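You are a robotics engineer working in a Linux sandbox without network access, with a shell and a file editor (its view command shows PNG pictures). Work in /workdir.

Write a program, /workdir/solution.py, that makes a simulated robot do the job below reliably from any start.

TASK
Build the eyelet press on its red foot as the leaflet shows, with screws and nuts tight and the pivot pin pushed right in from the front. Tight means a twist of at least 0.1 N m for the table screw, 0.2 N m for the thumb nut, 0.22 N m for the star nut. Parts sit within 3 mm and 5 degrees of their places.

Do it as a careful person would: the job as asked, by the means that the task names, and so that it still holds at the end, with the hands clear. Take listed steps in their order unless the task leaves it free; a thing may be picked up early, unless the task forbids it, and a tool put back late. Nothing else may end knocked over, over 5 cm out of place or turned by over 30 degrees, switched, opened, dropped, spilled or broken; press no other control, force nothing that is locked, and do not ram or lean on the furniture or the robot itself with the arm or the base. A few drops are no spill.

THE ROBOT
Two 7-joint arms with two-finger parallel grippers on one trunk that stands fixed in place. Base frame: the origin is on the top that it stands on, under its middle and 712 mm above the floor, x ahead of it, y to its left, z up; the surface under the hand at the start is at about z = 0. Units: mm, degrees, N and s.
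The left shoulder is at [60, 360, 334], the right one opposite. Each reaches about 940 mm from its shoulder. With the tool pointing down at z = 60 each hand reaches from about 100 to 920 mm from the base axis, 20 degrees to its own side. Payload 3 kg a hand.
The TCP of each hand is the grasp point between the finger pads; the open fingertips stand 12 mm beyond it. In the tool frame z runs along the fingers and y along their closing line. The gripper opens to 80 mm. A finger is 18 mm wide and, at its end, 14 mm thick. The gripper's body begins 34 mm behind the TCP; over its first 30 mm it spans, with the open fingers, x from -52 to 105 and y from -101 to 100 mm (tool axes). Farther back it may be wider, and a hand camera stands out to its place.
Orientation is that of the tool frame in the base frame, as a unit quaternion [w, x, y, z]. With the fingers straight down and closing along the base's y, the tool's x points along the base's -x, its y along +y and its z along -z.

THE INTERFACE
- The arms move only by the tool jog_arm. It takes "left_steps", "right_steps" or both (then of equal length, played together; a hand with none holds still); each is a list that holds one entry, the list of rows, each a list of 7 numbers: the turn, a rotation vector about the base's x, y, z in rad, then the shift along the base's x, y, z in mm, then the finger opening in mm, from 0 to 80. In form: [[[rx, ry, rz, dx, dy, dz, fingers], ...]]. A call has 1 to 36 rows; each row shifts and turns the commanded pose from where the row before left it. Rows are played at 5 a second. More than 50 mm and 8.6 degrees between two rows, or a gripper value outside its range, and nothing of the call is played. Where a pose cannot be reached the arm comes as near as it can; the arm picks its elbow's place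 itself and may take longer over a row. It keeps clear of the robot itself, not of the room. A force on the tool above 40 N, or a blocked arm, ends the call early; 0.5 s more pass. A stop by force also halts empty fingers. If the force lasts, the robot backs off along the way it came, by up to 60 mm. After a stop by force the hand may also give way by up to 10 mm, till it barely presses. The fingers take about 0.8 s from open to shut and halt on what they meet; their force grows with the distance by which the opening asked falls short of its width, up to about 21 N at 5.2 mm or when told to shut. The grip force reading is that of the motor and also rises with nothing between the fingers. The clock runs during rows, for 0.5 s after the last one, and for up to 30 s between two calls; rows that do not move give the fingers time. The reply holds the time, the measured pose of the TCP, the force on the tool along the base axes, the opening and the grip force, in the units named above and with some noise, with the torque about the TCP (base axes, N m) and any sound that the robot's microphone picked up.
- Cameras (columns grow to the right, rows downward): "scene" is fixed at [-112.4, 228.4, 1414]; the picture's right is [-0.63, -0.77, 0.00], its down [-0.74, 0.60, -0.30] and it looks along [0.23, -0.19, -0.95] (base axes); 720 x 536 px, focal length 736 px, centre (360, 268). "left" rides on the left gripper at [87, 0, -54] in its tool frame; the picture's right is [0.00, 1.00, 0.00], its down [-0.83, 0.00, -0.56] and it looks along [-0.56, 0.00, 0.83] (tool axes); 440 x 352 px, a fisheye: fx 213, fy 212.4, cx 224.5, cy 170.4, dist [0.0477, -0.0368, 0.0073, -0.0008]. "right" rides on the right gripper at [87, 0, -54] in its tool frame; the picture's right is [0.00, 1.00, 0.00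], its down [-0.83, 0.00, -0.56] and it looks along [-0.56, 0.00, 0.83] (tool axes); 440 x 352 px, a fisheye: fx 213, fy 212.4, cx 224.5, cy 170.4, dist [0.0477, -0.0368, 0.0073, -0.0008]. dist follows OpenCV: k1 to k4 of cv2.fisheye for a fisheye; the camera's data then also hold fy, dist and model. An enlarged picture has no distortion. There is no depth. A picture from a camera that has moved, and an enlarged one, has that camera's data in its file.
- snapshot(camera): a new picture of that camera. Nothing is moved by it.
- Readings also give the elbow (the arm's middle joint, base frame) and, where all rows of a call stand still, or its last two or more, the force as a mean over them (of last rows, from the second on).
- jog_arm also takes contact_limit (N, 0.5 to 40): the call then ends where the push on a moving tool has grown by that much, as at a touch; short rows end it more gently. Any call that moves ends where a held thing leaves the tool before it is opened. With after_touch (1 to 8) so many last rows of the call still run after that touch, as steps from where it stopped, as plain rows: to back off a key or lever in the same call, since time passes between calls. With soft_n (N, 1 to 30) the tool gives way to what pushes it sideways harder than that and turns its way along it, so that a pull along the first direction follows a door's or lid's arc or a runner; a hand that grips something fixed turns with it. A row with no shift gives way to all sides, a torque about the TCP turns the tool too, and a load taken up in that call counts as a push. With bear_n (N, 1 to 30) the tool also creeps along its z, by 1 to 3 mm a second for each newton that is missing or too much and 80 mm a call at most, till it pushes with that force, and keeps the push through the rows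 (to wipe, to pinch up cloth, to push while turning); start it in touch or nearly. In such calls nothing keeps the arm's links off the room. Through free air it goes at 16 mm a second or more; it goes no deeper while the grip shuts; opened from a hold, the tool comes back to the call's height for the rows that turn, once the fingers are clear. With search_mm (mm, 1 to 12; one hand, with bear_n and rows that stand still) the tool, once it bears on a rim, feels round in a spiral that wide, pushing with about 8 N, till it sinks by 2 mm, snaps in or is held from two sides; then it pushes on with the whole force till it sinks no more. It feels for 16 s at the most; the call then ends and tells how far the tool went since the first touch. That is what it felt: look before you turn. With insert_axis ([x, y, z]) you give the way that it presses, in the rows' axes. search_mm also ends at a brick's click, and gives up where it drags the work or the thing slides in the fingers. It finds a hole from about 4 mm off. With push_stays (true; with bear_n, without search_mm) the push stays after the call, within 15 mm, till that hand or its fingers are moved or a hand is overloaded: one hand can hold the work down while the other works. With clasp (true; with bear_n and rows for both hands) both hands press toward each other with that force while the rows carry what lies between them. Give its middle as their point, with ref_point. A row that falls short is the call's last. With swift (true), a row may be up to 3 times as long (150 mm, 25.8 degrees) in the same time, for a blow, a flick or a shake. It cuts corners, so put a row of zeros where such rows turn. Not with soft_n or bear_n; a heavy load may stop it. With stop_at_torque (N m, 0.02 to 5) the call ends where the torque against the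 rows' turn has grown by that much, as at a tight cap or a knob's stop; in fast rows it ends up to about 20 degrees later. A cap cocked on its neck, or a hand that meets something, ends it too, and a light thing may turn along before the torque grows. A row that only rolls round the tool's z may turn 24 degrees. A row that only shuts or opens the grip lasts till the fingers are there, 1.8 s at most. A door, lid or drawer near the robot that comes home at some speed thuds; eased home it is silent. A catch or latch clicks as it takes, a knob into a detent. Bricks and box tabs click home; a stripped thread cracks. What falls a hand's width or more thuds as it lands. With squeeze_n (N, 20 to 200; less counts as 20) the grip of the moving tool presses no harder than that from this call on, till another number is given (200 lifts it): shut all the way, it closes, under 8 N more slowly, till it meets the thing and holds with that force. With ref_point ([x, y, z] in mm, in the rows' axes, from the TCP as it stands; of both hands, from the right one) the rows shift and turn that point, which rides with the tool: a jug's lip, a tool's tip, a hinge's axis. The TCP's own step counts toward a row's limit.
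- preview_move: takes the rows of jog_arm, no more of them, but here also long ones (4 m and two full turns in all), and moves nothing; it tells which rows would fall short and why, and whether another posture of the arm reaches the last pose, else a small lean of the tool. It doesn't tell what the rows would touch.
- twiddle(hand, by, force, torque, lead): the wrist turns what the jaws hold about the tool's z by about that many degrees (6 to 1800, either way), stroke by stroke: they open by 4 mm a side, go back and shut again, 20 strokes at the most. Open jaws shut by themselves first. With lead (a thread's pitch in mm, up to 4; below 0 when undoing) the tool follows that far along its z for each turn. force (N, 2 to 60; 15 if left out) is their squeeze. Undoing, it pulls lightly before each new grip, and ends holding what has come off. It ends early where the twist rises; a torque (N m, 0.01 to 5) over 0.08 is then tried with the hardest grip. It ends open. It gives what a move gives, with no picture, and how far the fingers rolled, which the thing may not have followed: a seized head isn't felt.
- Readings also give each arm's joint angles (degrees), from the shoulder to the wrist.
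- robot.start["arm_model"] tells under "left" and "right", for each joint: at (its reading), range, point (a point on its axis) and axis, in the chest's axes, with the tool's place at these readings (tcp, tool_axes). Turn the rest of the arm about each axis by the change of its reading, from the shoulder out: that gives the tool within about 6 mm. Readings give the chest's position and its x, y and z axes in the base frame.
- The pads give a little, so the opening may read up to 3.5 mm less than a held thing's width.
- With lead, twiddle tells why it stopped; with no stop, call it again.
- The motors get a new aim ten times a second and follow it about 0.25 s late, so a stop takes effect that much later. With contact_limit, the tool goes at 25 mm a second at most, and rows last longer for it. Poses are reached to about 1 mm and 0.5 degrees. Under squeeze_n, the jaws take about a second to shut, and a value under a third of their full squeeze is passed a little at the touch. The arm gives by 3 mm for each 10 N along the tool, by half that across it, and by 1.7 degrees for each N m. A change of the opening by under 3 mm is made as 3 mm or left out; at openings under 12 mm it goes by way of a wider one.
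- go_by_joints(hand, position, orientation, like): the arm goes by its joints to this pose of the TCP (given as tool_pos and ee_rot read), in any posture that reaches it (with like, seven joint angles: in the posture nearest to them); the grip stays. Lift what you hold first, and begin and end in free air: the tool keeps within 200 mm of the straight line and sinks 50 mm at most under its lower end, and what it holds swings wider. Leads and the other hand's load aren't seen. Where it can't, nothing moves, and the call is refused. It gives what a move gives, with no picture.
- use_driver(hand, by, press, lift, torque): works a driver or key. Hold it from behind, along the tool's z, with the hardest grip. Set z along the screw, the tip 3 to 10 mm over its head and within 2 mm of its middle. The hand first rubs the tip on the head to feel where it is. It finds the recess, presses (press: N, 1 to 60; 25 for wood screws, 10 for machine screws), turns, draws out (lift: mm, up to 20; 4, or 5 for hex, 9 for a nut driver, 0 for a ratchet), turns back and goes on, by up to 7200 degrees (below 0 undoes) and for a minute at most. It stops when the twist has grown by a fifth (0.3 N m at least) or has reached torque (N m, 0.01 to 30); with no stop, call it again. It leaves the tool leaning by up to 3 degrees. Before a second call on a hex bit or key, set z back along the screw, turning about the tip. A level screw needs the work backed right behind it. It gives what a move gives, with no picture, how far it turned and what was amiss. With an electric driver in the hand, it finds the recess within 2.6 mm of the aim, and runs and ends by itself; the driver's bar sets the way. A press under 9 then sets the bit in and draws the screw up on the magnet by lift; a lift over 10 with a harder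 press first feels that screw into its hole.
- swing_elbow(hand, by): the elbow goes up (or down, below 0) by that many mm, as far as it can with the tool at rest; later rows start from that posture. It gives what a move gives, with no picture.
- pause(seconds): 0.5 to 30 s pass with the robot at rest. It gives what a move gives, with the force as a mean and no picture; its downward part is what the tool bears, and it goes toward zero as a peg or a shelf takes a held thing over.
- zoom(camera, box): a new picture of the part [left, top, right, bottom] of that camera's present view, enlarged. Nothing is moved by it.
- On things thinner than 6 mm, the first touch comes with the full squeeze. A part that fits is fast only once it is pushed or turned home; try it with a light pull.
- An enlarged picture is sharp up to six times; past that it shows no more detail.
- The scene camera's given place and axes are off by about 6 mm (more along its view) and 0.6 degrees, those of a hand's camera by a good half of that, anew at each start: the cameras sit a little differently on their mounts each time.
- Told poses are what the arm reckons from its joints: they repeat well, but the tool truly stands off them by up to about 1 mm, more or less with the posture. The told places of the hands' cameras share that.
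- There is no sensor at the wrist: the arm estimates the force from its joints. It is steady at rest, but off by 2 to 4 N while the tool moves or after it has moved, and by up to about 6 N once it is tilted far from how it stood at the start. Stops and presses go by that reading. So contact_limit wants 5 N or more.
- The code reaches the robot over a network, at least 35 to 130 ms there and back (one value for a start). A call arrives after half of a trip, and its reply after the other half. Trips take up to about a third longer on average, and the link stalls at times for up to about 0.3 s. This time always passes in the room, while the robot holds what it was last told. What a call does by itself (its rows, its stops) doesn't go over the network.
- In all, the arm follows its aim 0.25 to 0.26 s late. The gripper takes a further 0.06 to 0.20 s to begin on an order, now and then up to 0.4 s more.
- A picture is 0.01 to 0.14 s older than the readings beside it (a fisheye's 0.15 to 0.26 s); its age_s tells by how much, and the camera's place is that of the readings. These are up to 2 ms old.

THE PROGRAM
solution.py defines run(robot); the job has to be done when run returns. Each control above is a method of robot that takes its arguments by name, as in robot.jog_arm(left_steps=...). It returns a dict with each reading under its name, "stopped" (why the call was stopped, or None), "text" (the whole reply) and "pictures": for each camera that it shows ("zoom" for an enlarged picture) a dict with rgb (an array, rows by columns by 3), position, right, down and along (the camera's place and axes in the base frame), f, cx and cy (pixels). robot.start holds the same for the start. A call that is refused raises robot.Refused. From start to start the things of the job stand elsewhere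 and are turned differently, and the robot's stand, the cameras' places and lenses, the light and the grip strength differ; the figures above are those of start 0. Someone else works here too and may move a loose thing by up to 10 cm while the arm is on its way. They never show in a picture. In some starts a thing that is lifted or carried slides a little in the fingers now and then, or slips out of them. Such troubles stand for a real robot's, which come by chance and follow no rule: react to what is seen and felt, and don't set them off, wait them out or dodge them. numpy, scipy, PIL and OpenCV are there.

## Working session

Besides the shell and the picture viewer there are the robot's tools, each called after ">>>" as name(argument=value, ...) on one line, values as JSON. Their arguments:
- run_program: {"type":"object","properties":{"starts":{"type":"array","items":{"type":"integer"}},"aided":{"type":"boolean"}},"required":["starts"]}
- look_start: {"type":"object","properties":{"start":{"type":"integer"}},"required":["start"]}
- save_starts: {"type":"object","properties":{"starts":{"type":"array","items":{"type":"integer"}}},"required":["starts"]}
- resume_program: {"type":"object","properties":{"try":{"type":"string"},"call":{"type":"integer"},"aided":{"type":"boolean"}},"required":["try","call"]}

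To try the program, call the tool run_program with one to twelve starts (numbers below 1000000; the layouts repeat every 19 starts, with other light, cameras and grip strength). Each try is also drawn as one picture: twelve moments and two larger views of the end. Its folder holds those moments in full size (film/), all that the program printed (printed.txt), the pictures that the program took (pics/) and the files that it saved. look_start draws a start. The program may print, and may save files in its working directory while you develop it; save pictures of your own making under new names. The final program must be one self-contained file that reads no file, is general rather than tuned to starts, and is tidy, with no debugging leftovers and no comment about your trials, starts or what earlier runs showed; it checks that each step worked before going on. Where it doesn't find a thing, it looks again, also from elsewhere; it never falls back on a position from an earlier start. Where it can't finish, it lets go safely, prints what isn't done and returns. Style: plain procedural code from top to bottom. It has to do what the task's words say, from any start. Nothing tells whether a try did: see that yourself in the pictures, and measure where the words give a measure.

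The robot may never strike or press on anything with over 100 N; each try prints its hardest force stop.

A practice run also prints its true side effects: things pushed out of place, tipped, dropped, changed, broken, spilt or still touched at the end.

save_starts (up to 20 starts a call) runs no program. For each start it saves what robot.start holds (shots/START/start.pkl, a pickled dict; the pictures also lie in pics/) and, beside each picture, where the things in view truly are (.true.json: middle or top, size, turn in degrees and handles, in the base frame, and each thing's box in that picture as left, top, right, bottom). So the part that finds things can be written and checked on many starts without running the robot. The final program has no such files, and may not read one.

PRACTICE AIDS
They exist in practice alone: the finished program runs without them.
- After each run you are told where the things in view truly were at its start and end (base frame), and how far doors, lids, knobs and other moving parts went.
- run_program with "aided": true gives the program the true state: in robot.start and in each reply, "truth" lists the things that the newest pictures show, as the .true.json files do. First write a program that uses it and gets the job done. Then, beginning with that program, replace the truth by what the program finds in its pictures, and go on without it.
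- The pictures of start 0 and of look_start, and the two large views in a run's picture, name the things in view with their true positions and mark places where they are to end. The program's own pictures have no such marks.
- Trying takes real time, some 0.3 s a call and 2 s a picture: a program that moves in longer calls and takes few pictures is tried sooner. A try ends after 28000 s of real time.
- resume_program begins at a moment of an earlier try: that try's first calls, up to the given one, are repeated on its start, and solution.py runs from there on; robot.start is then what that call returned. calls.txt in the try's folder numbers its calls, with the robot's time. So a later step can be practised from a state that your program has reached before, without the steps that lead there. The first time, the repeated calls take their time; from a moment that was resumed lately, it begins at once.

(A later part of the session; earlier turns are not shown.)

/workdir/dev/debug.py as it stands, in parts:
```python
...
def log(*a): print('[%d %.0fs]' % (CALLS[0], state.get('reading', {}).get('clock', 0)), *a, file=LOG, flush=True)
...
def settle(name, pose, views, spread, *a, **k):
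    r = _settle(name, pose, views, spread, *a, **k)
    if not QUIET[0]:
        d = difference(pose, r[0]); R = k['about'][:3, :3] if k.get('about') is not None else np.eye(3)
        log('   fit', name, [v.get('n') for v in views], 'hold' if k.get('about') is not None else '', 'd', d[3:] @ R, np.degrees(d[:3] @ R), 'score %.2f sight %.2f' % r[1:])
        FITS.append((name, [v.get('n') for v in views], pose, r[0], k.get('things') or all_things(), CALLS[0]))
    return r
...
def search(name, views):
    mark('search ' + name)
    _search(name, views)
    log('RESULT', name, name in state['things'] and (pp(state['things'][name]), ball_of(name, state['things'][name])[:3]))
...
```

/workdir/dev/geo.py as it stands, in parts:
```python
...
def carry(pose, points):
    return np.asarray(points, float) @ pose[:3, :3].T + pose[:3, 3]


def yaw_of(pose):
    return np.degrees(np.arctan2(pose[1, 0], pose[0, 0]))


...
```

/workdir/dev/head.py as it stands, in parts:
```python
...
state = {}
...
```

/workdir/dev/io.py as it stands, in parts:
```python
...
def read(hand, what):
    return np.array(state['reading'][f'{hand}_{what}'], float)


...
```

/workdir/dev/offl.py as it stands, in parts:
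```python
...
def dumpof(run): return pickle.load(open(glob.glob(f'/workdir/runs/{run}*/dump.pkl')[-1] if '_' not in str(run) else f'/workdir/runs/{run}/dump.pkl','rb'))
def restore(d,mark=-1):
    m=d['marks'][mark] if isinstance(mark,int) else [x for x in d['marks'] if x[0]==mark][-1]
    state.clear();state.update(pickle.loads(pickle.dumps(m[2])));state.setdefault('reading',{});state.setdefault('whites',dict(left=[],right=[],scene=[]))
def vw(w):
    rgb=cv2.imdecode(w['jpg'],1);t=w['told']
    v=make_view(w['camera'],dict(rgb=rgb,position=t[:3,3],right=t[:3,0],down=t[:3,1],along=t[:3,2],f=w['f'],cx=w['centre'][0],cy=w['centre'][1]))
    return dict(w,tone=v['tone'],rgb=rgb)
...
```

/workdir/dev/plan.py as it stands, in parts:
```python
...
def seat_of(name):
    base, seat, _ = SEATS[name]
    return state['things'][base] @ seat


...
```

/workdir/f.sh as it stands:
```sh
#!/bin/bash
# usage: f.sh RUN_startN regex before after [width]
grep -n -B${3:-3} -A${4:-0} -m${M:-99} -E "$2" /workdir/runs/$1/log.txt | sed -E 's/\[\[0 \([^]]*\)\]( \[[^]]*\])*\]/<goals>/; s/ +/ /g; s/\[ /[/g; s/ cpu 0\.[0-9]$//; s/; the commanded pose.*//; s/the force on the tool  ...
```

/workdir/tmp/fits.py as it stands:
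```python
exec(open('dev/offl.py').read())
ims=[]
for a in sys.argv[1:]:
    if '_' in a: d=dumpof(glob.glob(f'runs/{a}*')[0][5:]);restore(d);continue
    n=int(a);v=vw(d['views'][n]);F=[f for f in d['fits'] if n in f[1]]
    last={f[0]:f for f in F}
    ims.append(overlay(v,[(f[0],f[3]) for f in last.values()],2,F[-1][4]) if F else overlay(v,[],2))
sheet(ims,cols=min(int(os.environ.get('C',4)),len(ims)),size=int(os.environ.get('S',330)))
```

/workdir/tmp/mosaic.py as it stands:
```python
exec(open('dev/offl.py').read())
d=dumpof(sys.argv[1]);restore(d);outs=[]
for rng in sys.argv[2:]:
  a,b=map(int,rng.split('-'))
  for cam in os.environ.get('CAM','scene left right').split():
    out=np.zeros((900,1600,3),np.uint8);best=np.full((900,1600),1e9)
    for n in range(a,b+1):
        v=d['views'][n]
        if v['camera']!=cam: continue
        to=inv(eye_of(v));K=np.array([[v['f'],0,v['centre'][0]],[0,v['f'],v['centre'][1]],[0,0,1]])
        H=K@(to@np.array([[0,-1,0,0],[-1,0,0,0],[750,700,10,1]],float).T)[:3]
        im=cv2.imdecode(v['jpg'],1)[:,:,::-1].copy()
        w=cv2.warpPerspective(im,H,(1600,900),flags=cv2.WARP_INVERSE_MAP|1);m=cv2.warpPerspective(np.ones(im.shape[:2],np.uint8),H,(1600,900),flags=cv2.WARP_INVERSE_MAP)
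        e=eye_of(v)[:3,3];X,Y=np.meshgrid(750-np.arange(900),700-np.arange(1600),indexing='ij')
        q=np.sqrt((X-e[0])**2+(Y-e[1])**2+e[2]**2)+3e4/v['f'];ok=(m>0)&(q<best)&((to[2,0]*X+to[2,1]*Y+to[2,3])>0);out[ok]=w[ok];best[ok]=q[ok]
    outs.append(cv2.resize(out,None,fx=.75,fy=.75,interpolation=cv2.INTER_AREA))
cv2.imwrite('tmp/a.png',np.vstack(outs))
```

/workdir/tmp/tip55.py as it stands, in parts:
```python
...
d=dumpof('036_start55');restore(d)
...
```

View /workdir/tmp/a.png

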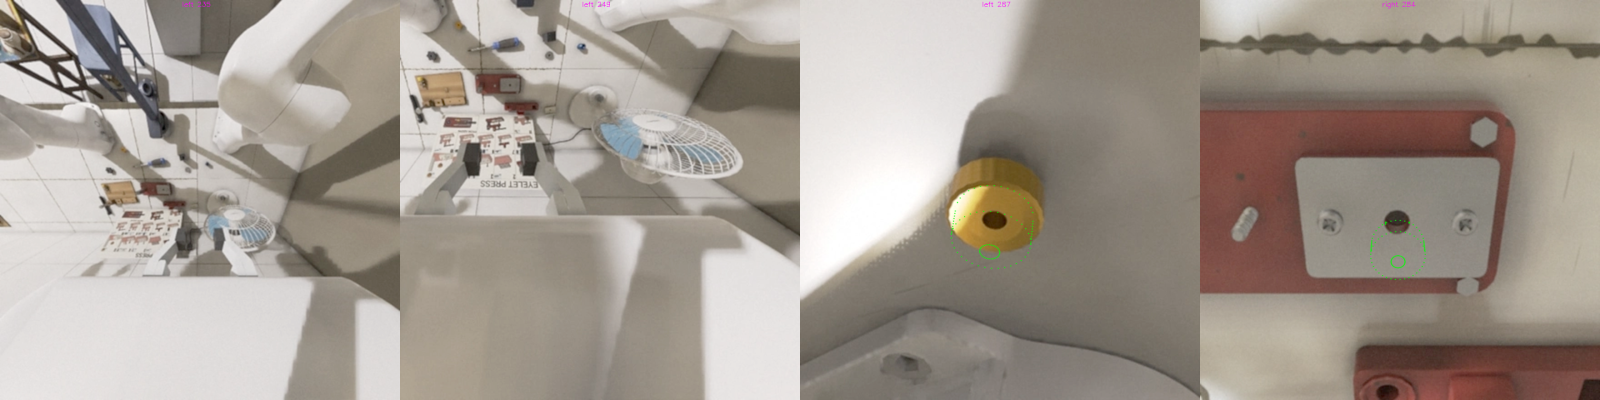

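```bash
cd /workdir && CAM="right left" python tmp/mosaic.py 041_start83 733-802
```

```text
(no output)
```

View /workdir/tmp/a.png

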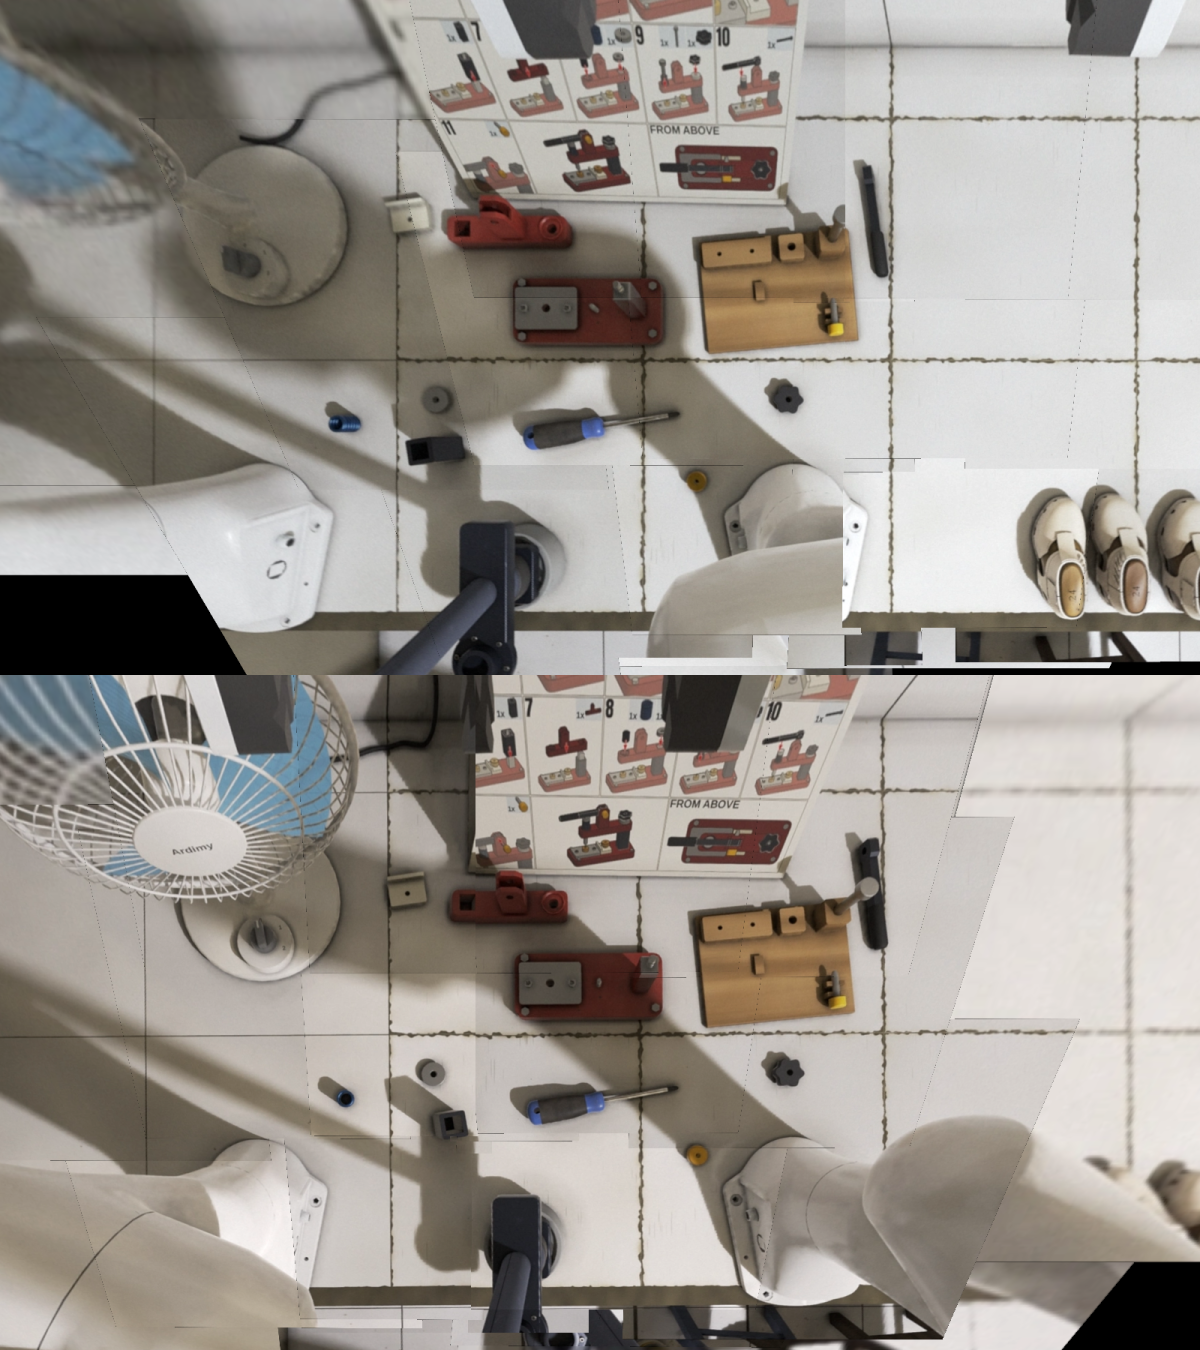

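```bash
cd /workdir && cat > tmp/scores.py <<'E'
import re,glob,collections,numpy as np,sys
S=collections.defaultdict(list);C=collections.defaultdict(list)
for f in sorted(glob.glob('runs/0[3-9][0-9]*/log.txt')):
    if int(f[5:8])<int(sys.argv[1]): continue
    L=open(f).read().split('\n')
    for i,l in enumerate(L[:-1]):
        m=re.search(r'fit (\w+) \[([\d, ]+)\]  d .* score ([\d.]+) sight ([\d.]+)',l)
        if not m: continue
        n=m[1].rstrip('12')
        if ',' not in m[2] and float(m[4])>.1: S[n].append(float(m[3]))
        elif 'MARK mount' in L[i+1]: C[n].append(float(m[3]))
for n in S: print('%-7s'%n,len(S[n]),'confirm low',np.sort(S[n])[:12],'med',np.median(S[n]),'| seat',np.sort(C[n])[:5])
E
python tmp/scores.py 34
```

```text
foot    364 confirm low [0.21 0.34 0.42 0.46 0.46 0.47 0.5  0.5  0.5  0.5  0.51 0.51] med 0.66 | seat []
table   71 confirm low [0.06 0.12 0.13 0.18 0.19 0.29 0.41 0.5  0.51 0.54 0.56 0.57] med 0.67 | seat [0.72 0.72 0.74 0.74 0.74]
anvil   46 confirm low [0.02 0.06 0.27 0.27 0.49 0.58 0.58 0.62 0.63 0.65 0.66 0.66] med 0.71 | seat [0.61 0.72 0.73 0.74 0.78]
guide   57 confirm low [0.1  0.18 0.44 0.52 0.53 0.54 0.55 0.55 0.55 0.56 0.57 0.57] med 0.66 | seat [0.36 0.43 0.62 0.66 0.7 ]
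thumb   48 confirm low [0.42 0.45 0.46 0.49 0.5  0.51 0.51 0.52 0.52 0.53 0.53 0.53] med 0.605 | seat [0.63 0.64 0.64 0.64 0.65]
tube    42 confirm low [0.57 0.63 0.68 0.69 0.71 0.71 0.71 0.74 0.74 0.74 0.76 0.76] med 0.79 | seat [0.65 0.69 0.69 0.69 0.7 ]
arm     64 confirm low [0.23 0.25 0.26 0.3  0.3  0.3  0.32 0.35 0.36 0.37 0.41 0.44] med 0.515 | seat [0.57 0.58 0.59 0.59 0.61]
spring  45 confirm low [0.2  0.2  0.22 0.23 0.23 0.24 0.25 0.25 0.28 0.28 0.28 0.28] med 0.36 | seat [0.25 0.26 0.4  0.42 0.48]
collar  44 confirm low [0.   0.02 0.19 0.44 0.47 0.47 0.5  0.51 0.52 0.52 0.52 0.53] med 0.61 | seat [0.66 0.68 0.7  0.72 0.77]
ram     40 confirm low [0.02 0.09 0.41 0.44 0.46 0.47 0.47 0.47 0.48 0.49 0.49 0.49] med 0.55 | seat [0.39 0.42 0.49 0.53 0.6 ]
star    33 confirm low [0.   0.16 0.19 0.19 0.31 0.43 0.44 0.46 0.48 0.48 0.5  0.5 ] med 0.54 | seat [0.51 0.52 0.57 0.59 0.59]
lever   53 confirm low [0.06 0.17 0.28 0.31 0.33 0.33 0.33 0.34 0.35 0.36 0.36 0.37] med 0.56 | seat [0.26 0.31 0.45 0.51 0.66]
pin     32 confirm low [0.31 0.32 0.36 0.39 0.39 0.39 0.4  0.41 0.42 0.43 0.43 0.44] med 0.455 | seat [0.34 0.38 0.49 0.52 0.54]
screw   71 confirm low [0.3  0.35 0.42 0.45 0.48 0.48 0.49 0.5  0.5  0.51 0.51 0.51] med 0.57 | seat [0.25 0.3  0.38 0.4  0.44]
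driver  30 confirm low [0.33 0.37 0.42 0.45 0.45 0.47 0.51 0.51 0.51 0.52 0.52 0.52] med 0.55 | seat []
```

```bash
cd /workdir && grep -n "stroke\|height\|MARK run_down\|turns\|TROUBLE" runs/041_start76/log.txt | sed -E 's/ +/ /g; s/\[[0-9]+ [0-9]+s\] //; s/^[0-9]+://' | awk '/stroke/{printf "%s/%s/%s ",$2,$3,$4; next} /height/{printf "(%s %s) ",$2,$3; next} {print; }' | head -13 | cut -c1-1500
```

```text
120/-0.05/-0.04 (5.7 5.7) 120/0.27/0.23 (5.3 5.3) 120/-0.18/-0.16 (5.0 5.0) 120/0.03/0.01 (4.7 4.7) 120/-0.02/-0.01 (4.3 4.3) 120/-0.04/-0.01 (4.0 4.0) 120/-0.01/-0.03 (3.7 3.7) 120/0.08/0.09 (3.3 3.5) 120/-0.05/-0.02 (3.0 3.2) 120/0.22/0.24 (2.7 2.8) 120/-0.08/-0.07 (2.3 2.5) 120/0.01/0.04 (2.0 2.2) 120/-0.04/-0.04 (1.7 1.8) 120/0.05/0.05 (1.3 1.5) 120/-0.03/-0.08 (1.0 1.2) 121/-0.08/-0.02 (0.7 0.9) 120/0.11/0.06 (0.3 0.5) 120/-0.07/-0.02 (-0.0 0.4) 120/0.00/0.11 (-0.3 0.3) 120/-0.13/-0.02 (-0.7 0.2) 120/-0.30/-0.18 (-1.0 0.0) MARK run_down screw2
241/-0.25/-0.21 (5.3 5.3) 240/-0.04/-0.04 (4.7 4.7) 241/-0.05/-0.05 (4.0 4.0) 241/0.06/0.07 (3.3 2.9) 240/0.13/0.15 (2.7 2.3) 240/0.18/0.16 (2.0 1.6) 241/0.12/0.11 (1.3 0.9) 240/-0.08/-0.10 (0.7 -0.1) 240/0.09/0.13 (-0.0 -0.9) 240/0.06/0.03 (-0.7 -0.6) 240/0.02/0.03 (-1.3 -0.5) MARK run_down screw1
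turns [ 0. 0. 0.07 -0.03 -0.06 -0.01 0.07 0.1 0.06 0.08 0.02 -0.07 -0.03 0.07 0.12 0.2 0.15 0.12 0.47 0.62] 31.6
turns [ 0. 0. -0.12 -0.04 0.08 0.03 0.08 -0.01 -0.04 0.05 0.07 0.32 0.26 0.58 0.59] 31.5
TROUBLE mount thumb the left hand was stopped: stopped in row 11 (left hand): the held thing left the tool; the commanded pose is now the measured one
TROUBLE mount thumb the thumb did not stay where it was put
70/0.00/0.03 (5.8 5.8) 70/-0.05/-0.05 (5.6 5.6) 70/0.11/0.12 (5.4 5.4) 70/-0.06/-0.04 (5.2 4.6) 70/0.03/0.03 (5.0 4.4) 70/0.11/0.14 (4.8 4.2) 70/-0.10/-0.07 (4.6 4.0) 70/-0.01/0.00 (4.4 3.7) 70/0.11/0.11 (4.3 3.5) 71/0.14/0.13 (4.1 3.3) 70/-0.13/-0.10 (3.9 3.1) 71/0.10/0.09 (3.7 3.0) 71/0.10/0.07 (3.5 2.8) 70/-0.02/-0.01 (3.3 2.6) 70/0.17/0.16 (3.1 2.4) 70/-0.02/-0.01 (2.9 2.0) 70/0.01/0.01 (2.7 1.8) 70/-0.06/-0.03 (2.5 1.6) 70/-0.12/-0.10 (2.3 1.4) 70/-0.04/-0.02 (2.1 1.4) 70/0.12/0.13 (1.9 1.2) 70/-0.05/-0.02 (1.7 1.0) 70/0.11/0.10 (1.5 0.8) 70/-0.02/0.01 (1.3 0.7) 40/0.15/0.12 (1.2 0.6) 40/-0.03/0.00 (1.1 0.5) 40/0.01/0.01 (1.0 0.4) 40/-0.09/-0.06 (0.9 0.2) 40/0.04/0.02 (0.8 0.1) 40/-0.04/-0.02 (0.7 -0.0) 40/-0.05/-0.03 (0.5 -0.1) 40/0.07/0.09 (0.4 -0.4) 40/0.02/0.04 (0.3 -0.5) 40/0.03/0.00 (0.2 -0.6) 40/0.01/-0.05 (0.1 -0.7) 40/0.34/0.15 (-0.0 -0.4) 40/0.05/0.01 (-0.1 -0.6) 40/0.14/-0.03 (-0.2 -0.5) 40/0.06/-0.07 (-0.3 -0.4) MARK run_down thumb
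TROUBLE mount star the fingers missed the star
120/0.11/0.12 (7.4 7.4) 120/-0.03/0.01 (7.0 7.0) 120/-0.16/-0.10 (6.6 6.6) 120/-0.05/0.05 (6.1 6.3) 120/-0.02/-0.09 (5.7 5.9) 120/0.12/0.00 (5.3 5.4) 120/0.23/0.27 (4.9 5.0) 120/-0.02/0.02 (4.5 4.7) 120/-0.08/-0.02 (4.0 4.3) 120/0.03/0.02 (3.6 3.9) 120/0.07/0.06 (3.2 3.5) 120/0.05/0.04 (2.8 3.3) 120/0.19/0.16 (2.4 2.9) 120/0.11/0.13 (2.0 2.4) 120/-0.10/0.08 (1.5 2.0) 120/-0.09/-0.05 (1.1 1.5) 120/0.01/0.02 (0.7 1.1) 60/0.09/0.06 (0.5 0.9) 60/0.14/0.05 (0.3 0.7) 60/0.39/0.12 (0.1 0.4) 10/-0.22/0.09 (0.0 0.4) 13/0.17/0.09 (-0.0 0.5) 13/-0.13/0.00 (-0.1 0.3) 46/0.11/0.28 (-0.2 0.3) 59/0.35/0.07 (-0.4 0.3) 48/-0.08/0.04 (-0.6 0.3) 59/0.22/-0.09 (-0.8 0.1) 20/0.20/0.10 (-0.9 0.3) 20/0.05/0.09 (-0.9 0.3) 23/-0.20/-0.11 (-1.0 0.3) 21/-0.07/-0.02 (-1.1 0.2) 59/0.26/0.03 (-1.3 0.1) 22/-0.11/-0.04 (-1.4 0.0) 26/-0.17/-0.02 (-1.5 0.1) 22/0.11/0.16 (-1.5 -0.0) 25/0.09/0.07 (-1.6 0.3) 24/-0.10/0.04 (-1.7 0.2) 3/-0.07/0.20 (-1.8 0.3) 36/-0.34/-0.01 (-1.9 0.4) 7/-0.38/-0.07 (-1.9 0.3) 24/0.02/-0.08 (-2.0 0.3) 26/-0.06/0.13 (-2.1 0.4) 59/0.32/0.08 (-2.3 0.0) 1/-0.08/0.07 (-2.4 0.6) 2/-0.05/0.17 (-2.4 0.3) 58/0.04/0.09 (-2.6 0.3) 59/0.50/0.14 (-2.8 0.5) 1/0.36/0.35 (-2.9 0.5) 1/0.05/0.16 (-2.9 0.5) 59/0.40/0.06 (-3.1 0.0) TROUBLE run_down star the star did not go down its thread
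59/0.27/0.10 (-0.2 0.5) 5/0.16/0.21 (-0.2 0.4) 2/0.19/0.12 (-0.3 0.5) 1/0.07/0.16 (-0.3 0.3) 2/0.00/0.05 (-0.4 0.3) 2/0.05/0.12 (-0.4 0.3) 2/0.02/0.03 (-0.5 0.7) 33/0.04/0.01 (-0.6 0.6) 2/-0.04/0.07 (-0.7 0.6) 2/0.11/0.15 (-0.7 0.5) 2/-0.14/-0.04 (-0.8 0.4) 2/0.09/0.06 (-0.8 0.5) 2/0.15/0.04 (-0.9 0.5) 5/0.10/0.02 (-0.9 0.4) 3/0.03/0.16 (-1.0 0.4) 3/0.03/-0.02 (-1.0 0.6) 3/0.08/0.00 (-1.1 0.5) 4/-0.13/0.01 (-1.1 0.6) 3/-0.04/0.04 (-1.2 0.5) 4/-0.26/0.01 (-1.2 0.2) 3/-0.02/0.06 (-1.3 0.4) 5/0.27/0.08 (-1.3 0.3) 4/0.20/0.28 (-1.4 0.4) 3/-0.02/0.13 (-1.4 0.4) 4/0.34/0.09 (-1.5 0.4) 4/0.00/-0.13 (-1.5 0.5) 35/0.13/0.05 (-1.7 0.3) 5/0.31/0.22 (-1.7 0.4) 4/-0.01/0.07 (-1.8 0.5) 5/0.13/0.07 (-1.8 0.5) 4/-0.14/0.05 (-1.9 0.3) 4/0.23/0.20 (-1.9 0.4) 4/-0.05/0.04 (-2.0 0.3) 5/-0.20/0.00 (-2.0 0.3) 5/-0.16/0.04 (-2.1 0.3) 5/-0.08/-0.02 (-2.1 0.2) 5/0.06/-0.03 (-2.2 0.3) 6/-0.07/-0.03 (-2.2 0.3) 5/-0.05/0.09 (-2.3 0.5) 8/0.07/0.06 (-2.3 0.3) 5/-0.03/0.17 (-2.4 0.4) 6/0.08/0.03 (-2.4 0.3) 6/0.10/-0.01 (-2.5 0.2) 6/-0.14/0.02 (-2.6 0.5) 7/-0.18/-0.06 (-2.6 0.2) 6/0.07/0.01 (-2.7 0.3) 6/0.02/0.16 (-2.7 0.4) 6/0.11/0.18 (-2.8 0.2) 8/0.15/0.26 (-2.8 0.3) 6/0.24/0.19 (-2.9 0.4) 7/0.12/0.09 (-2.9 0.4) 7/-0.04/0.03 (-3.0 0.3) 7/0.23/0.10 (-3.0 0.6) TROUBLE run_down star the star did not go down its thread
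7/-0.11/0.02 (0.5 0.5) 7/0.25/0.10 (0.4 0.4) 9/-0.07/0.05 (0.4 0.4) 8/0.11/0.14 (0.3 0.4) 7/0.08/0.21 (0.3 0.3) 9/0.10/0.21 (0.2 0.3) 7/-0.18/-0.03 (0.2 0.2) 10/-0.15/-0.02 (0.1 0.2) 8/-0.02/0.04 (0.1 0.1) 11/0.28/0.30 (0.0 0.1) 60/0.22/0.07 (-0.2 0.0) 11/0.17/0.14 (-0.2 0.2) 8/0.12/0.21 (-0.3 0.3) 9/-0.02/0.05 (-0.3 0.3) 9/0.17/0.03 (-0.4 0.4) 8/-0.07/0.03 (-0.4 0.2) 9/0.02/0.09 (-0.5 0.5) 9/0.40/0.27 (-0.5 0.2) 10/0.04/0.15 (-0.6 0.1) 9/0.01/-0.09 (-0.6 0.1) 9/-0.17/0.09 (-0.7 0.3) 10/0.04/0.08 (-0.8 0.2) 10/-0.18/-0.02 (-0.8 0.7) 10/-0.12/0.08 (-0.9 0.9) 10/-0.03/0.09 (-0.9 0.7) 9/-0.25/0.00 (-1.0 0.4) 9/0.06/-0.14 (-1.0 0.4) 10/-0.10/0.04 (-1.1 0.6) 13/-0.09/-0.01 (-1.1 0.5) 9/-0.08/0.14 (-1.2 0.6) 10/-0.19/0.01 (-1.2 0.1) 13/0.04/-0.06 (-1.3 0.5) 12/0.13/0.24 (-1.3 0.3) 11/-0.01/-0.01 (-1.4 0.7) 42/0.09/0.15 (-1.5 0.6) 11/0.12/0.12 (-1.6 0.4) 11/0.18/0.31 (-1.6 0.3) 60/0.38/0.10 (-1.8 0.4) 11/-0.31/0.02 (-1.9 0.6) 44/-0.15/-0.05 (-2.0 0.5) 11/-0.15/0.20 (-2.1 0.2) 12/0.09/0.15 (-2.1 0.2) 12/-0.10/0.00 (-2.2 0.1) 12/-0.11/0.05 (-2.2 0.7) 12/-0.24/0.07 (-2.3 0.4) 12/-0.24/-0.01 (-2.3 0.5) 12/-0.29/-0.09 (-2.4 0.5) 43/0.06/0.16 (-2.6 -0.2) 12/-0.14/0.05 (-2.6 0.4) 60/0.17/-0.04 (-2.8 0.2) 15/0.22/0.15 (-2.9 0.4) 13/0.02/0.10 (-2.9 0.4) 13/-0.34/0.01 (-3.0 0.3) 14/-0.30/0.00 (-3.0 0.2) TROUBLE run_down star the star did not go down its thread
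18/-0.14/-0.01 (0.1 0.1) 13/-0.21/0.14 (0.1 0.1) 60/0.24/0.04 (-0.2 0.7) 14/-0.06/0.05 (-0.2 0.7) 14/-0.15/0.12 (-0.3 0.6) 17/0.02/0.06 (-0.3 0.6) 13/-0.01/0.28 (-0.4 0.5) 14/0.02/0.14 (-0.4 0.7) 18/-0.11/0.10 (-0.5 0.7) 14/-0.23/-0.07 (-0.5 0.7) 15/-0.08/0.04 (-0.6 0.6) 15/0.03/-0.02 (-0.6 0.6) 16/0.00/0.00 (-0.7 0.5) 59/0.35/0.05 (-0.9 0.5) 47/0.01/0.10 (-1.1 0.3) 47/-0.05/-0.08 (-1.2 0.2) 19/0.04/0.14 (-1.3 0.6) 16/0.10/0.05 (-1.4 0.5) 59/0.17/-0.07 (-1.6 0.5) 17/-0.10/0.03 (-1.6 0.8) 17/-0.08/0.11 (-1.7 0.8) 16/-0.14/0.22 (-1.7 0.6) 17/-0.11/0.08 (-1.8 0.4) 16/-0.34/-0.02 (-1.8 0.6) 59/0.34/0.00 (-2.1 0.7) 60/0.26/-0.05 (-2.3 0.5) 19/-0.13/-0.05 (-2.3 0.6) 59/0.40/0.00 (-2.5 0.4) 19/0.15/0.04 (-2.6 0.7) 18/-0.11/0.02 (-2.7 0.9) 60/0.16/-0.06 (-2.9 0.5) 20/0.05/0.18 (-2.9 0.7) 22/-0.13/-0.02 (-3.0 0.6) TROUBLE run_down star the star did not go down its thread
20/0.27/0.08 (0.6 0.6) 20/-0.09/0.15 (0.5 0.5) 52/0.02/0.08 (0.3 0.3) 21/-0.33/-0.13 (0.2 0.3) 51/-0.15/-0.04 (0.1 0.2) 21/0.39/0.27 (-0.0 0.4) 60/0.22/0.04 (-0.2 0.8) 20/-0.21/0.01 (-0.3 0.6) 21/-0.03/-0.01 (-0.4 0.4) 21/-0.07/0.09 (-0.4 0.6) 52/0.10/0.08 (-0.6 0.5) 59/0.40/-0.05 (-0.8 0.3) 60/0.30/0.03 (-1.0 0.1) 22/0.08/-0.05 (-1.1 0.3) 60/0.33/-0.15 (-1.3 0.1) 23/0.21/0.05 (-1.4 0.4) 52/-0.02/0.15 (-1.6 0.6) 59/0.28/-0.13 (-1.8 0.0) 26/-0.09/-0.03 (-1.9 0.7) 60/0.35/-0.07 (-2.1 0.5) 24/-0.04/0.01 (-2.2 0.3) 25/0.03/0.13 (-2.3 0.6) 25/0.06/0.09 (-2.3 0.6) 24/0.18/0.02 (-2.4 0.3) 25/-0.18/-0.01 (-2.5 0.5) 24/-0.07/0.00 (-2.6 0.3) 24/-0.15/0.04 (-2.7 0.4) 59/0.27/-0.02 (-2.9 0.5) 2/-0.19/0.03 (-2.9 0.5) 59/0.16/0.27 (-3.1 -0.0) TROUBLE run_down star the star did not go down its thread
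```

```bash
cd /workdir && grep -l "stop_at_torque" runs/*/solution.py | head -30 | tr '\n' ' '; for r in runs/03[68]*/ runs/041*/; do echo; echo $r; grep "stroke\|MARK run_down" $r/log.txt | sed -E 's/ +/ /g; s/\[[0-9]+ [0-9]+s\] //' | grep -B7 "run_down thumb" | awk '/stroke/{printf "%s/%s/%s/%s ",$2,$3,$4,$5}'; done | grep -B1 "/.*/.*/"; ls runs | head -60 | tr '\n' ' '
```

```text
runs/008_start0/solution.py runs/009_start0/solution.py runs/010_start0/solution.py runs/018_start0/solution.py runs/019_start0/solution.py runs/020_start0/solution.py runs/021_start0/solution.py runs/022_start0/solution.py runs/023_start0/solution.py runs/024_start0/solution.py runs/025_start0/solution.py runs/026_start0/solution.py runs/027_start0/solution.py runs/027_start2/solution.py runs/027_start4/solution.py runs/027_start6/solution.py runs/028_start4/solution.py runs/029_start4/solution.py runs/030_start4/solution.py runs/031_start4/solution.py runs/032_start4/solution.py runs/032_start6/solution.py runs/032_start8/solution.py runs/033_start4/solution.py runs/034_start10/solution.py runs/034_start11/solution.py runs/034_start13/solution.py runs/034_start6/solution.py runs/035_start13/solution.py runs/036_start38/solution.py runs/036_start43/
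70/-0.19/24.6/False 70/-0.02/24.2/False 70/0.11/24.9/False 70/0.07/24.4/False 69/0.32/24.0/True 43/0.19/24.4/True 35/0.13/24.6/True 
runs/036_start45/
70/0.07/24.8/False 71/0.10/24.5/False 70/0.17/24.8/False 70/0.12/24.8/False 72/0.13/24.5/True 58/0.11/24.8/True 47/0.10/24.5/True 
runs/036_start48/
70/-0.25/24.8/False 70/0.04/24.5/False 71/-0.10/24.1/False 70/-0.17/24.8/False 64/-0.03/24.1/True 39/0.10/24.1/True 37/0.20/24.1/True 
--
runs/036_start54/
70/-0.04/24.4/False 70/-0.05/24.4/False 70/-0.05/24.1/False 70/0.05/24.4/False 94/0.77/24.6/True 36/0.19/24.4/True 35/0.32/24.4/True 
--
runs/041_start66/
40/0.09/-0.11/24.5 21/-0.17/-0.09/24.1 20/-0.21/-0.07/24.1 40/0.16/-0.02/24.7 25/-0.11/-0.11/24.1 40/0.20/0.02/24.7 28/-0.02/-0.01/24.1 
runs/041_start73/
40/0.13/0.08/24.5 39/0.23/0.02/24.5 40/0.30/0.06/24.5 40/0.16/0.08/24.5 40/0.17/0.09/24.3 39/0.22/0.14/24.5 40/0.38/0.13/24.3 
runs/041_start76/
40/0.02/0.04/24.8 40/0.03/0.00/24.7 40/0.01/-0.05/24.1 40/0.34/0.15/24.1 40/0.05/0.01/24.1 40/0.14/-0.03/24.1 40/0.06/-0.07/24.1 
002_start0 003_start0 004_start0 005_start0 006_start0 007_start0 008_start0 009_start0 010_start0 011_start0 012_start0 013_start0 014_start0 015_start19 015_start20 015_start21 015_start22 015_start23 015_start24 015_start25 015_start26 015_start27 015_start28 015_start29 015_start30 016_start31 016_start32 016_start33 016_start34 016_start35 016_start36 016_start37 017_start0 017_start36 018_start0 019_start0 020_start0 021_start0 022_start0 023_start0 024_start0 025_start0 026_start0 027_start0 027_start2 027_start4 027_start6 028_start4 029_start4 030_start4 031_start4 032_start4 032_start6 032_start8 033_start4 034_start10 034_start11 034_start13 034_start6 035_start13 
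```

```bash
cd /workdir && cat > tmp/armyaw.py <<'E'
exec(open('dev/offl.py').read())
for run in sys.argv[1:]:
    d=dumpof(run);M={m[0]:m for m in d['marks']}
    if 'mount arm' not in M: continue
    restore(d,'mount arm');state.setdefault('doubted',[]);seat=seat_of('arm');out=[];done=set();cnt=0
    for name,ns,_,pose,things,call in d['fits']:
        if call<M['mount arm'][1] or name not in ('arm','star','lever','pin','ram') or ns[-1] in done or ns[-1] is None: continue
        if np.linalg.norm(pose[:2,3]-carry(seat,(60,0,0))[:2])>80: continue
        done.add(ns[-1])
        if name=='star':
            cnt+=1
            if cnt>24 and cnt%12: continue
        vs=[vw(d['views'][n]) for n in ns[-2:]]
        p,s,g=settle('arm',seat,vs,(1,1,.5,1.5),things=things)
        tag=[m[0] for m in d['marks'] if m[1]>=call and m[0].startswith(('mount','run_','end'))][0].split()[-1]
        out.append('%s/%s %.1f(%.2f)'%(tag,name[:2],(yaw_of(p)-yaw_of(seat)),s))
    print(run,' '.join(out))
E
python tmp/armyaw.py 041_start76 036_start48 036_start54 2>&1 | cut -c1-1500
```

```text
041_start76 arm/ar -0.2(0.50) spring/ar 1.1(0.32) spring/ar -0.3(0.33) spring/ar 0.9(0.31) ram/ra -0.3(0.36) ram/ra -0.1(0.37) ram/ar 0.0(0.38) ram/ra -0.0(0.34) ram/ar 0.0(0.36) ram/ra 0.1(0.44) star/st 0.0(0.29) star/st -0.1(0.28) star/st 0.0(0.40) star/st 0.6(0.25) star/st 0.8(0.28) star/st 0.9(0.30) star/st 1.0(0.31) star/st 0.3(0.32) star/st 0.3(0.30) star/st 0.3(0.29) star/st 0.2(0.32) star/st 0.1(0.30) star/st 0.2(0.30) star/st -0.0(0.31) star/st 0.0(0.32) star/st 0.1(0.30) star/st 0.2(0.31) star/st 0.1(0.32) star/st -0.1(0.33) star/st 0.0(0.30) star/st -0.1(0.33) star/st -0.1(0.34) star/st -0.1(0.29) star/st -0.1(0.29) star/st -0.1(0.31) star/st -0.1(0.28) star/st 0.0(0.30) star/st -0.2(0.28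) star/st -0.0(0.27) star/st -0.1(0.27) star/st 0.2(0.25) star/st 0.1(0.25) star/st 0.2(0.23) star/st -0.0(0.26) star/st -0.1(0.27) star/st -0.1(0.26) star/st 0.1(0.22) star/st -0.2(0.29) star/st 0.1(0.26) lever/le -0.2(0.31) lever/le -0.2(0.29) lever/ar -1.3(0.43) lever/le -2.1(0.50) pin/pi -0.1(0.19) pin/pi 0.1(0.00) pin/ar -0.1(0.00) pin/pi -1.9(0.63)
036_start48 arm/ar 0.0(0.57) spring/ar -0.1(0.43) spring/ar -0.0(0.42) ram/ra 0.3(0.43) ram/ra -0.4(0.27) ram/ar -0.4(0.35) ram/ra 0.1(0.34) star/st 0.3(0.00) star/st 0.3(0.09) star/st 0.2(0.10) star/st 0.9(0.27) star/st 0.8(0.26) star/st 1.1(0.24) star/st 0.6(0.20) star/st 1.1(0.29) star/st 0.2(0.41) star/st 0.4(0.34) lever/le 0.3(0.00) lever/le 0.2(0.00) lever/ar 0.4(0.00) lever/le -0.6(0.54) pin/pi -0.7(0.41) pin/pi -0.4(0.37) pin/ar -0.4(0.52) pin/pi -0.8(0.60)
036_start54 arm/ar 0.1(0.51) spring/ar -0.4(0.35) spring/ar -0.5(0.32) ram/ra -0.0(0.20) ram/ra -0.1(0.30) ram/ar 0.1(0.49) ram/ra -0.1(0.33) ram/ar -0.0(0.50) ram/ra -0.1(0.35) star/st 0.7(0.47) star/st 0.3(0.20) star/st 1.1(0.29) star/st -0.7(0.42) star/st -0.7(0.37) star/st -0.4(0.14) star/st 0.8(0.22) star/st -0.2(0.22) star/st -0.2(0.23) star/st -0.2(0.25) end/le -0.1(0.27) end/le -0.0(0.15) end/ar -0.0(0.21)
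```

```bash
cd /workdir && sed -n '76,112p' runs/041_start83/log.txt | sed -E 's/ +/ /g; s/; the commanded.*//; s/the force on the tool changed by as much as was asked/contact/' | cut -c1-190; ./f.sh 041_start76 "TROUBLE mount thumb the thumb did not|TROUBLE mount star" 11 0 200
```

```text
[206 255s] fit screw1 [107] d [-0.21 -0.23 -0. ] [-0. -0. -0.] score 0.62 sight 0.63
[212 263s] fit screw1 [108] hold d [-0.39 -0.03 -0.01] [ 0.01 -0.01 0. ] score 0.26 sight 0.22
[214 270s] take screw1 <left tilt 0 cost 1 1 wait -45 at (410.4 -257.9 35.0 | 140.4 0.0 -0.0) top [ 410. -258. 160.]> -> None cpu 0.2
[214 270s] MARK held screw1
[218 275s] fit screw1 [109] hold d [-0.03 0.07 0.32] [-0.01 -0.06 -0. ] score 0.42 sight 0.45
[219 280s] bring left <24> [(0.0 0.0 0.0 | 0.0 0.0 0.0)] 25.00 -> <left tilt -0 cost 1 0 wait -45 at (335.1 -7.0 42.0 | 179.9 -0.0 0.0) top [335. -7. 167.]> cpu 0.3
[222 282s] fit screw1 [111] hold d [0.07 0.07 0.16] [-0.01 0.18 -0. ] score 0.48 sight 0.45
[222 282s] fit screw1 [110, 111] hold d [0.19 0.1 0.01] [-0.01 0.01 -0. ] score 0.51 sight 0.90
[223 282s] fit foot [110, 111, 112] d [ 0.26 -0.6 0.02] [0. 0. 0.37] score 0.59 sight 0.56
[229 289s] aim left screw1 (0.0 0.0 0.0 | -90.0 0.0 0.0) [-0. -0. -1.] -> (335.0 -7.5 42.0 | 0.3 0.0 -180.0) cpu 0.3
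[230 292s] > jog_arm stopped in row 9 (left hand): contact
[230 292s] stuck, left 3.3
[231 296s] pushed, left 3.3
[232 297s] > jog_arm stopped in row 3 (left hand): contact
[232 297s] stuck, left 3.4
[233 301s] pushed, left 3.5
[234 302s] > jog_arm stopped in row 4 (left hand): contact
[234 302s] stuck, left 3.4
[235 306s] pushed, left 3.2
[236 307s] > jog_arm stopped in row 3 (left hand): contact
[236 307s] push_home left screw1 (335.0 -7.5 42.0 | 0.3 0.0 -180.0) [-0. -0. -1.] -> False cpu 0.0
[237 308s] TROUBLE mount screw1 the screw1 did not go home
[237 308s] MARK trouble
[239 314s] MARK held screw1
[242 318s] fit screw1 [113] hold d [ 0.04 -0.1 0.03] [0.03 0.09 0. ] score 0.37 sight 0.45
[243 323s] bring left <24> [(0.0 0.0 0.0 | 0.0 0.0 0.0)] 25.00 -> <left tilt -0 cost 1 0 wait -45 at (334.5 -6.2 42.0 | -120.1 -0.0 -0.0) top [334. -6. 167.]> cpu 0.3
[246 324s] fit screw1 [115] hold d [ 0. -0.08 -0.12] [0.02 0.05 0. ] score 0.51 sight 0.45
[246 324s] fit screw1 [114, 115] hold d [-0.15 -0.12 -0. ] [ 0.04 -0.01 0. ] score 0.57 sight 0.90
[247 324s] fit foot [114, 115, 116] d [ 0.21 -0.36 0.01] [0. 0. 0.22] score 0.45 sight 0.16
[253 332s] aim left screw1 (0.0 0.0 0.0 | -30.0 0.0 0.0) [-0. -0. -1.] -> (334.7 -6.5 42.0 | 60.2 0.0 180.0) cpu 0.3
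[254 335s] > jog_arm stopped in row 10 (left hand): contact
[254 335s] push_home left screw1 (334.7 -6.5 42.0 | 60.2 0.0 180.0) [-0. -0. -1.] -> True cpu 0.0
[254 335s] left 0.28638479001156014
[259 343s] fit screw1 [117, 118] d [ 0.14 -0.03 0.09] [-0.07 0.01 0.01] score 0.48 sight 1.15
[259 343s] MARK mount screw1
[259 343s] plan_move screw2 <dict> <24> [(0.0 0.0 0.0 | 0.0 0.0 0.0)] 25.00 <function firm at 0x7f3ef91bda80> 36 -> <left tilt 0 cost 1 1 wait -45 at (414.5 -300.9 35.0 | 35.4 -0.0 -0.0) top
[264 352s] fit screw2 [119] d [-1.57 -0.28 -0.01] [-0. -0. -0.] score 0.60 sight 0.62
294-[931 1329s] plan_move thumb <dict> <32> {limit=36 anyhow=True} -> <left tilt 44 cost 6 30 wait 30 at (213.4 -215.2 16.9 | -10.0 0 0.0) top [268. -160. 158.]> cpu 23.7
295-[931 1329s] plan_move thumb <dict> <24> [(0.0 0 4.5 | 0 0.0 0)] 20.50  36 -> <right tilt -75 cost 7 23 wait -45 at (217.4 59.8 18.1 | -10.5 -15.0 0) top [217. 126. 143.]> cpu 9.7
296-[940 1373s] fit thumb [271] d [0.61 0.37 0 ] [0 0 0.18] score 0.55 sight 1.00
297-[942 1380s] fit thumb [272] d [1.07 -0.28 0.01] [0. 0 0.56] score 0.62 sight 1.00
298-[946 1386s] fit thumb [273] hold d [-0.46 -0.05 -0.01] [0. -0.01 0.01] score 0.42 sight 0.68
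299-[948 1394s] take thumb <left tilt 44 cost 6 30 wait 30 at (213.4 -215.2 16.9 | -10.0 0 0.0) top [268. -160. 158.]> -> None
300-[951 1401s] fit thumb [274] hold d [-0.04 0.04 -1.05] [0 -0.12 0 ] score 0.40 sight 0.69
301-[952 1407s] bring left <65> -> <left tilt 44 cost 8 0 wait 30 at (220.7 59.5 17.0 | -145.0 0 0.0) top [276. 5. 158.]>
302-[953 1411s] > jog_arm stopped in row 16 (left hand): contact
303-[958 1421s] fit thumb [275, 276] d [0.67 -4.01 0 ] [0. 0 0.09] score 0.10 sight 2.00
304-[958 1421s] set_down left <65> RAISED Trouble('the thumb did not stay where it was put')
305:[958 1421s] TROUBLE mount thumb the thumb did not stay where it was put
--
542-[1691 2455s] fit star [442] hold d [0.18 0.13 -3.2 ] [-0.02 0.22 0.03] score 0.78 sight 1.00
543-[1691 2455s] fit star [442] hold d [0.01 0.01 0 ] [0. 0 0] score 0.49 sight 1.00
544-[1691 2455s] SLID star (2.5 0.1 -2.0 | 0 0.2 0)
545-[1692 2461s] bring left <65> -> <left tilt 50 cost 1 0 wait 0 at (266.1 119.9 21.7 | 0 50.3 0) top [266. 120. 167.]>
546-[1693 2465s] > jog_arm stopped in row 14 (left hand): contact
547-[1698 2474s] fit star [443, 444] d [-0.55 0.26 0 ] [0 0 -0.2] score 0.30 sight 2.00
548-[1698 2474s] set_down left <65> -> None
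549-[1698 2474s] plan_move star <dict> <goals> [(0.0 0 3.0 | 0 0.0 0)] 22.00  36 -> <right tilt 0 cost 1 10 wait -45 at (259.3 120.2 18.0 | 119.6 0.5 0.2) top [259. 120. 163.]> cpu 9.7
550-[1707 2497s] fit star [445] d [0.22 0.55 0 ] [0 0 -0.62] score 0.52 sight 1.00
551-[1709 2503s] fit star [446] d [-0.16 -0.02 0 ] [0 0 -0.36] score 0.55 sight 1.00
552-[1714 2512s] take star <right tilt 0 cost 1 10 wait -45 at (259.3 120.2 18.0 | 119.6 0.5 0.2) top [259. 120. 163.]> RAISED Blocked('the fingers missed the star')
553:[1714 2512s] TROUBLE mount star the fingers missed the star
```

```bash
cd /workdir && sed -n '554,580p' runs/041_start76/log.txt | grep -E "EXAMINE|RESULT|plan_move|take" | sed -E 's/\[\[0 \([^]]*\)\]( \[[^]]*\])*\]/<goals>/; s/ +/ /g' | cut -c1-230; C=4 S=330 python tmp/fits.py 041_start76 442 443 446 275
```

```text
[1821 2580s] EXAMINE star [259.8 119.69 7.3 ] views 524 526 0.65 (258.6 119.5 0.1 | -1.3 -0.0 -0.5) 0.61 (258.6 119.5 0.1 | -1.3 0.0 -0.0)
[1821 2580s] RESULT star ('(258.6 119.5 0.1 | -1.3 -0.0 -0.5)', array([258.58, 119.56, 8.16]))
[1821 2580s] plan_move star <dict> <goals> [(0.0 0.0 3.0 | 0.0 0.0 0.0)] 22.00 <function upright at 0x7ff026f259e0> 36 -> <left tilt 0 cost 11 14 wait -45 at (258.6 119.6 18.1 | -31.3 -0.3 -0.5) top [ 259. -140. 147.]> cpu 10.9
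[1841 2640s] take star <left tilt 0 cost 11 14 wait -45 at (258.6 119.6 18.1 | -31.3 -0.3 -0.5) top [ 259. -140. 147.]> -> None cpu 0.2
```

View /workdir/tmp/a.png

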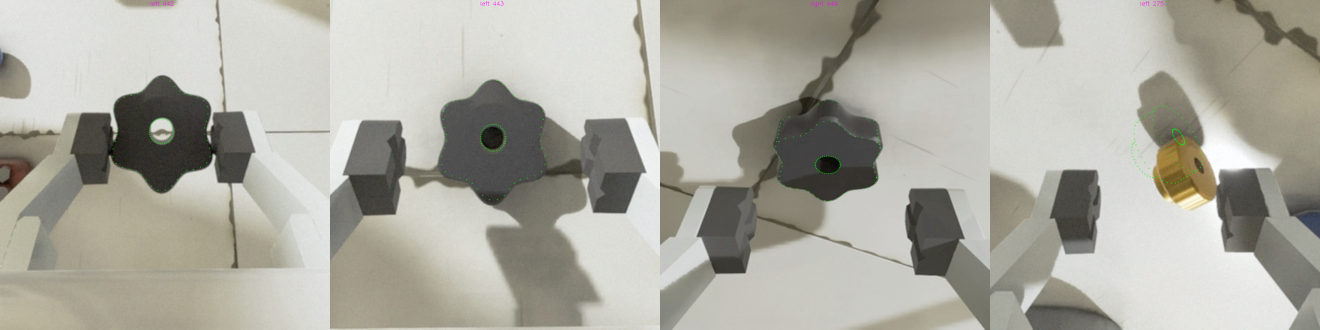

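```bash
cd /workdir && grep -E "fit (arm|lever|star|collar|table|anvil) \[[0-9]+\]  d .*score 0\.(1[5-9]|2[0-9]|30) sight (1|0\.[1-9])" runs/03[4-9]*/log.txt runs/04*/log.txt | sed -E 's/ +/ /g; s/runs.//; s/.log.txt:\[[0-9]+ [0-9]+s\]//; s/ d \[.*\] score/ /' | tr '\n' ';'; grep -h "stroke" runs/041_start76/log.txt | tail -200 | awk '{print int($NF)}' | sort | uniq -c | tr '\n' ';'
```

```text
034_start10 fit anvil [100]  0.27 sight 1.00;034_start10 fit anvil [101]  0.27 sight 1.00;034_start11 fit arm [169]  0.23 sight 0.18;034_start11 fit arm [170]  0.26 sight 0.20;034_start13 fit arm [166]  0.25 sight 0.17;034_start13 fit arm [167]  0.30 sight 0.21;034_start13 fit star [197]  0.19 sight 1.00;034_start6 fit arm [169]  0.30 sight 0.19;034_start6 fit arm [170]  0.30 sight 0.23;034_start6 fit star [199]  0.19 sight 1.00;034_start6 fit star [200]  0.16 sight 1.00;036_start45 fit table [93]  0.29 sight 0.64;036_start45 fit table [94]  0.18 sight 1.00;036_start54 fit lever [3425]  0.17 sight 1.00;036_start54 fit lever [4451]  0.28 sight 1.00;038_start62 fit collar [1393]  0.19 sight 1.00;038_start64 fit table [94]  0.19 sight 0.63;    173 35;     27 36;
```

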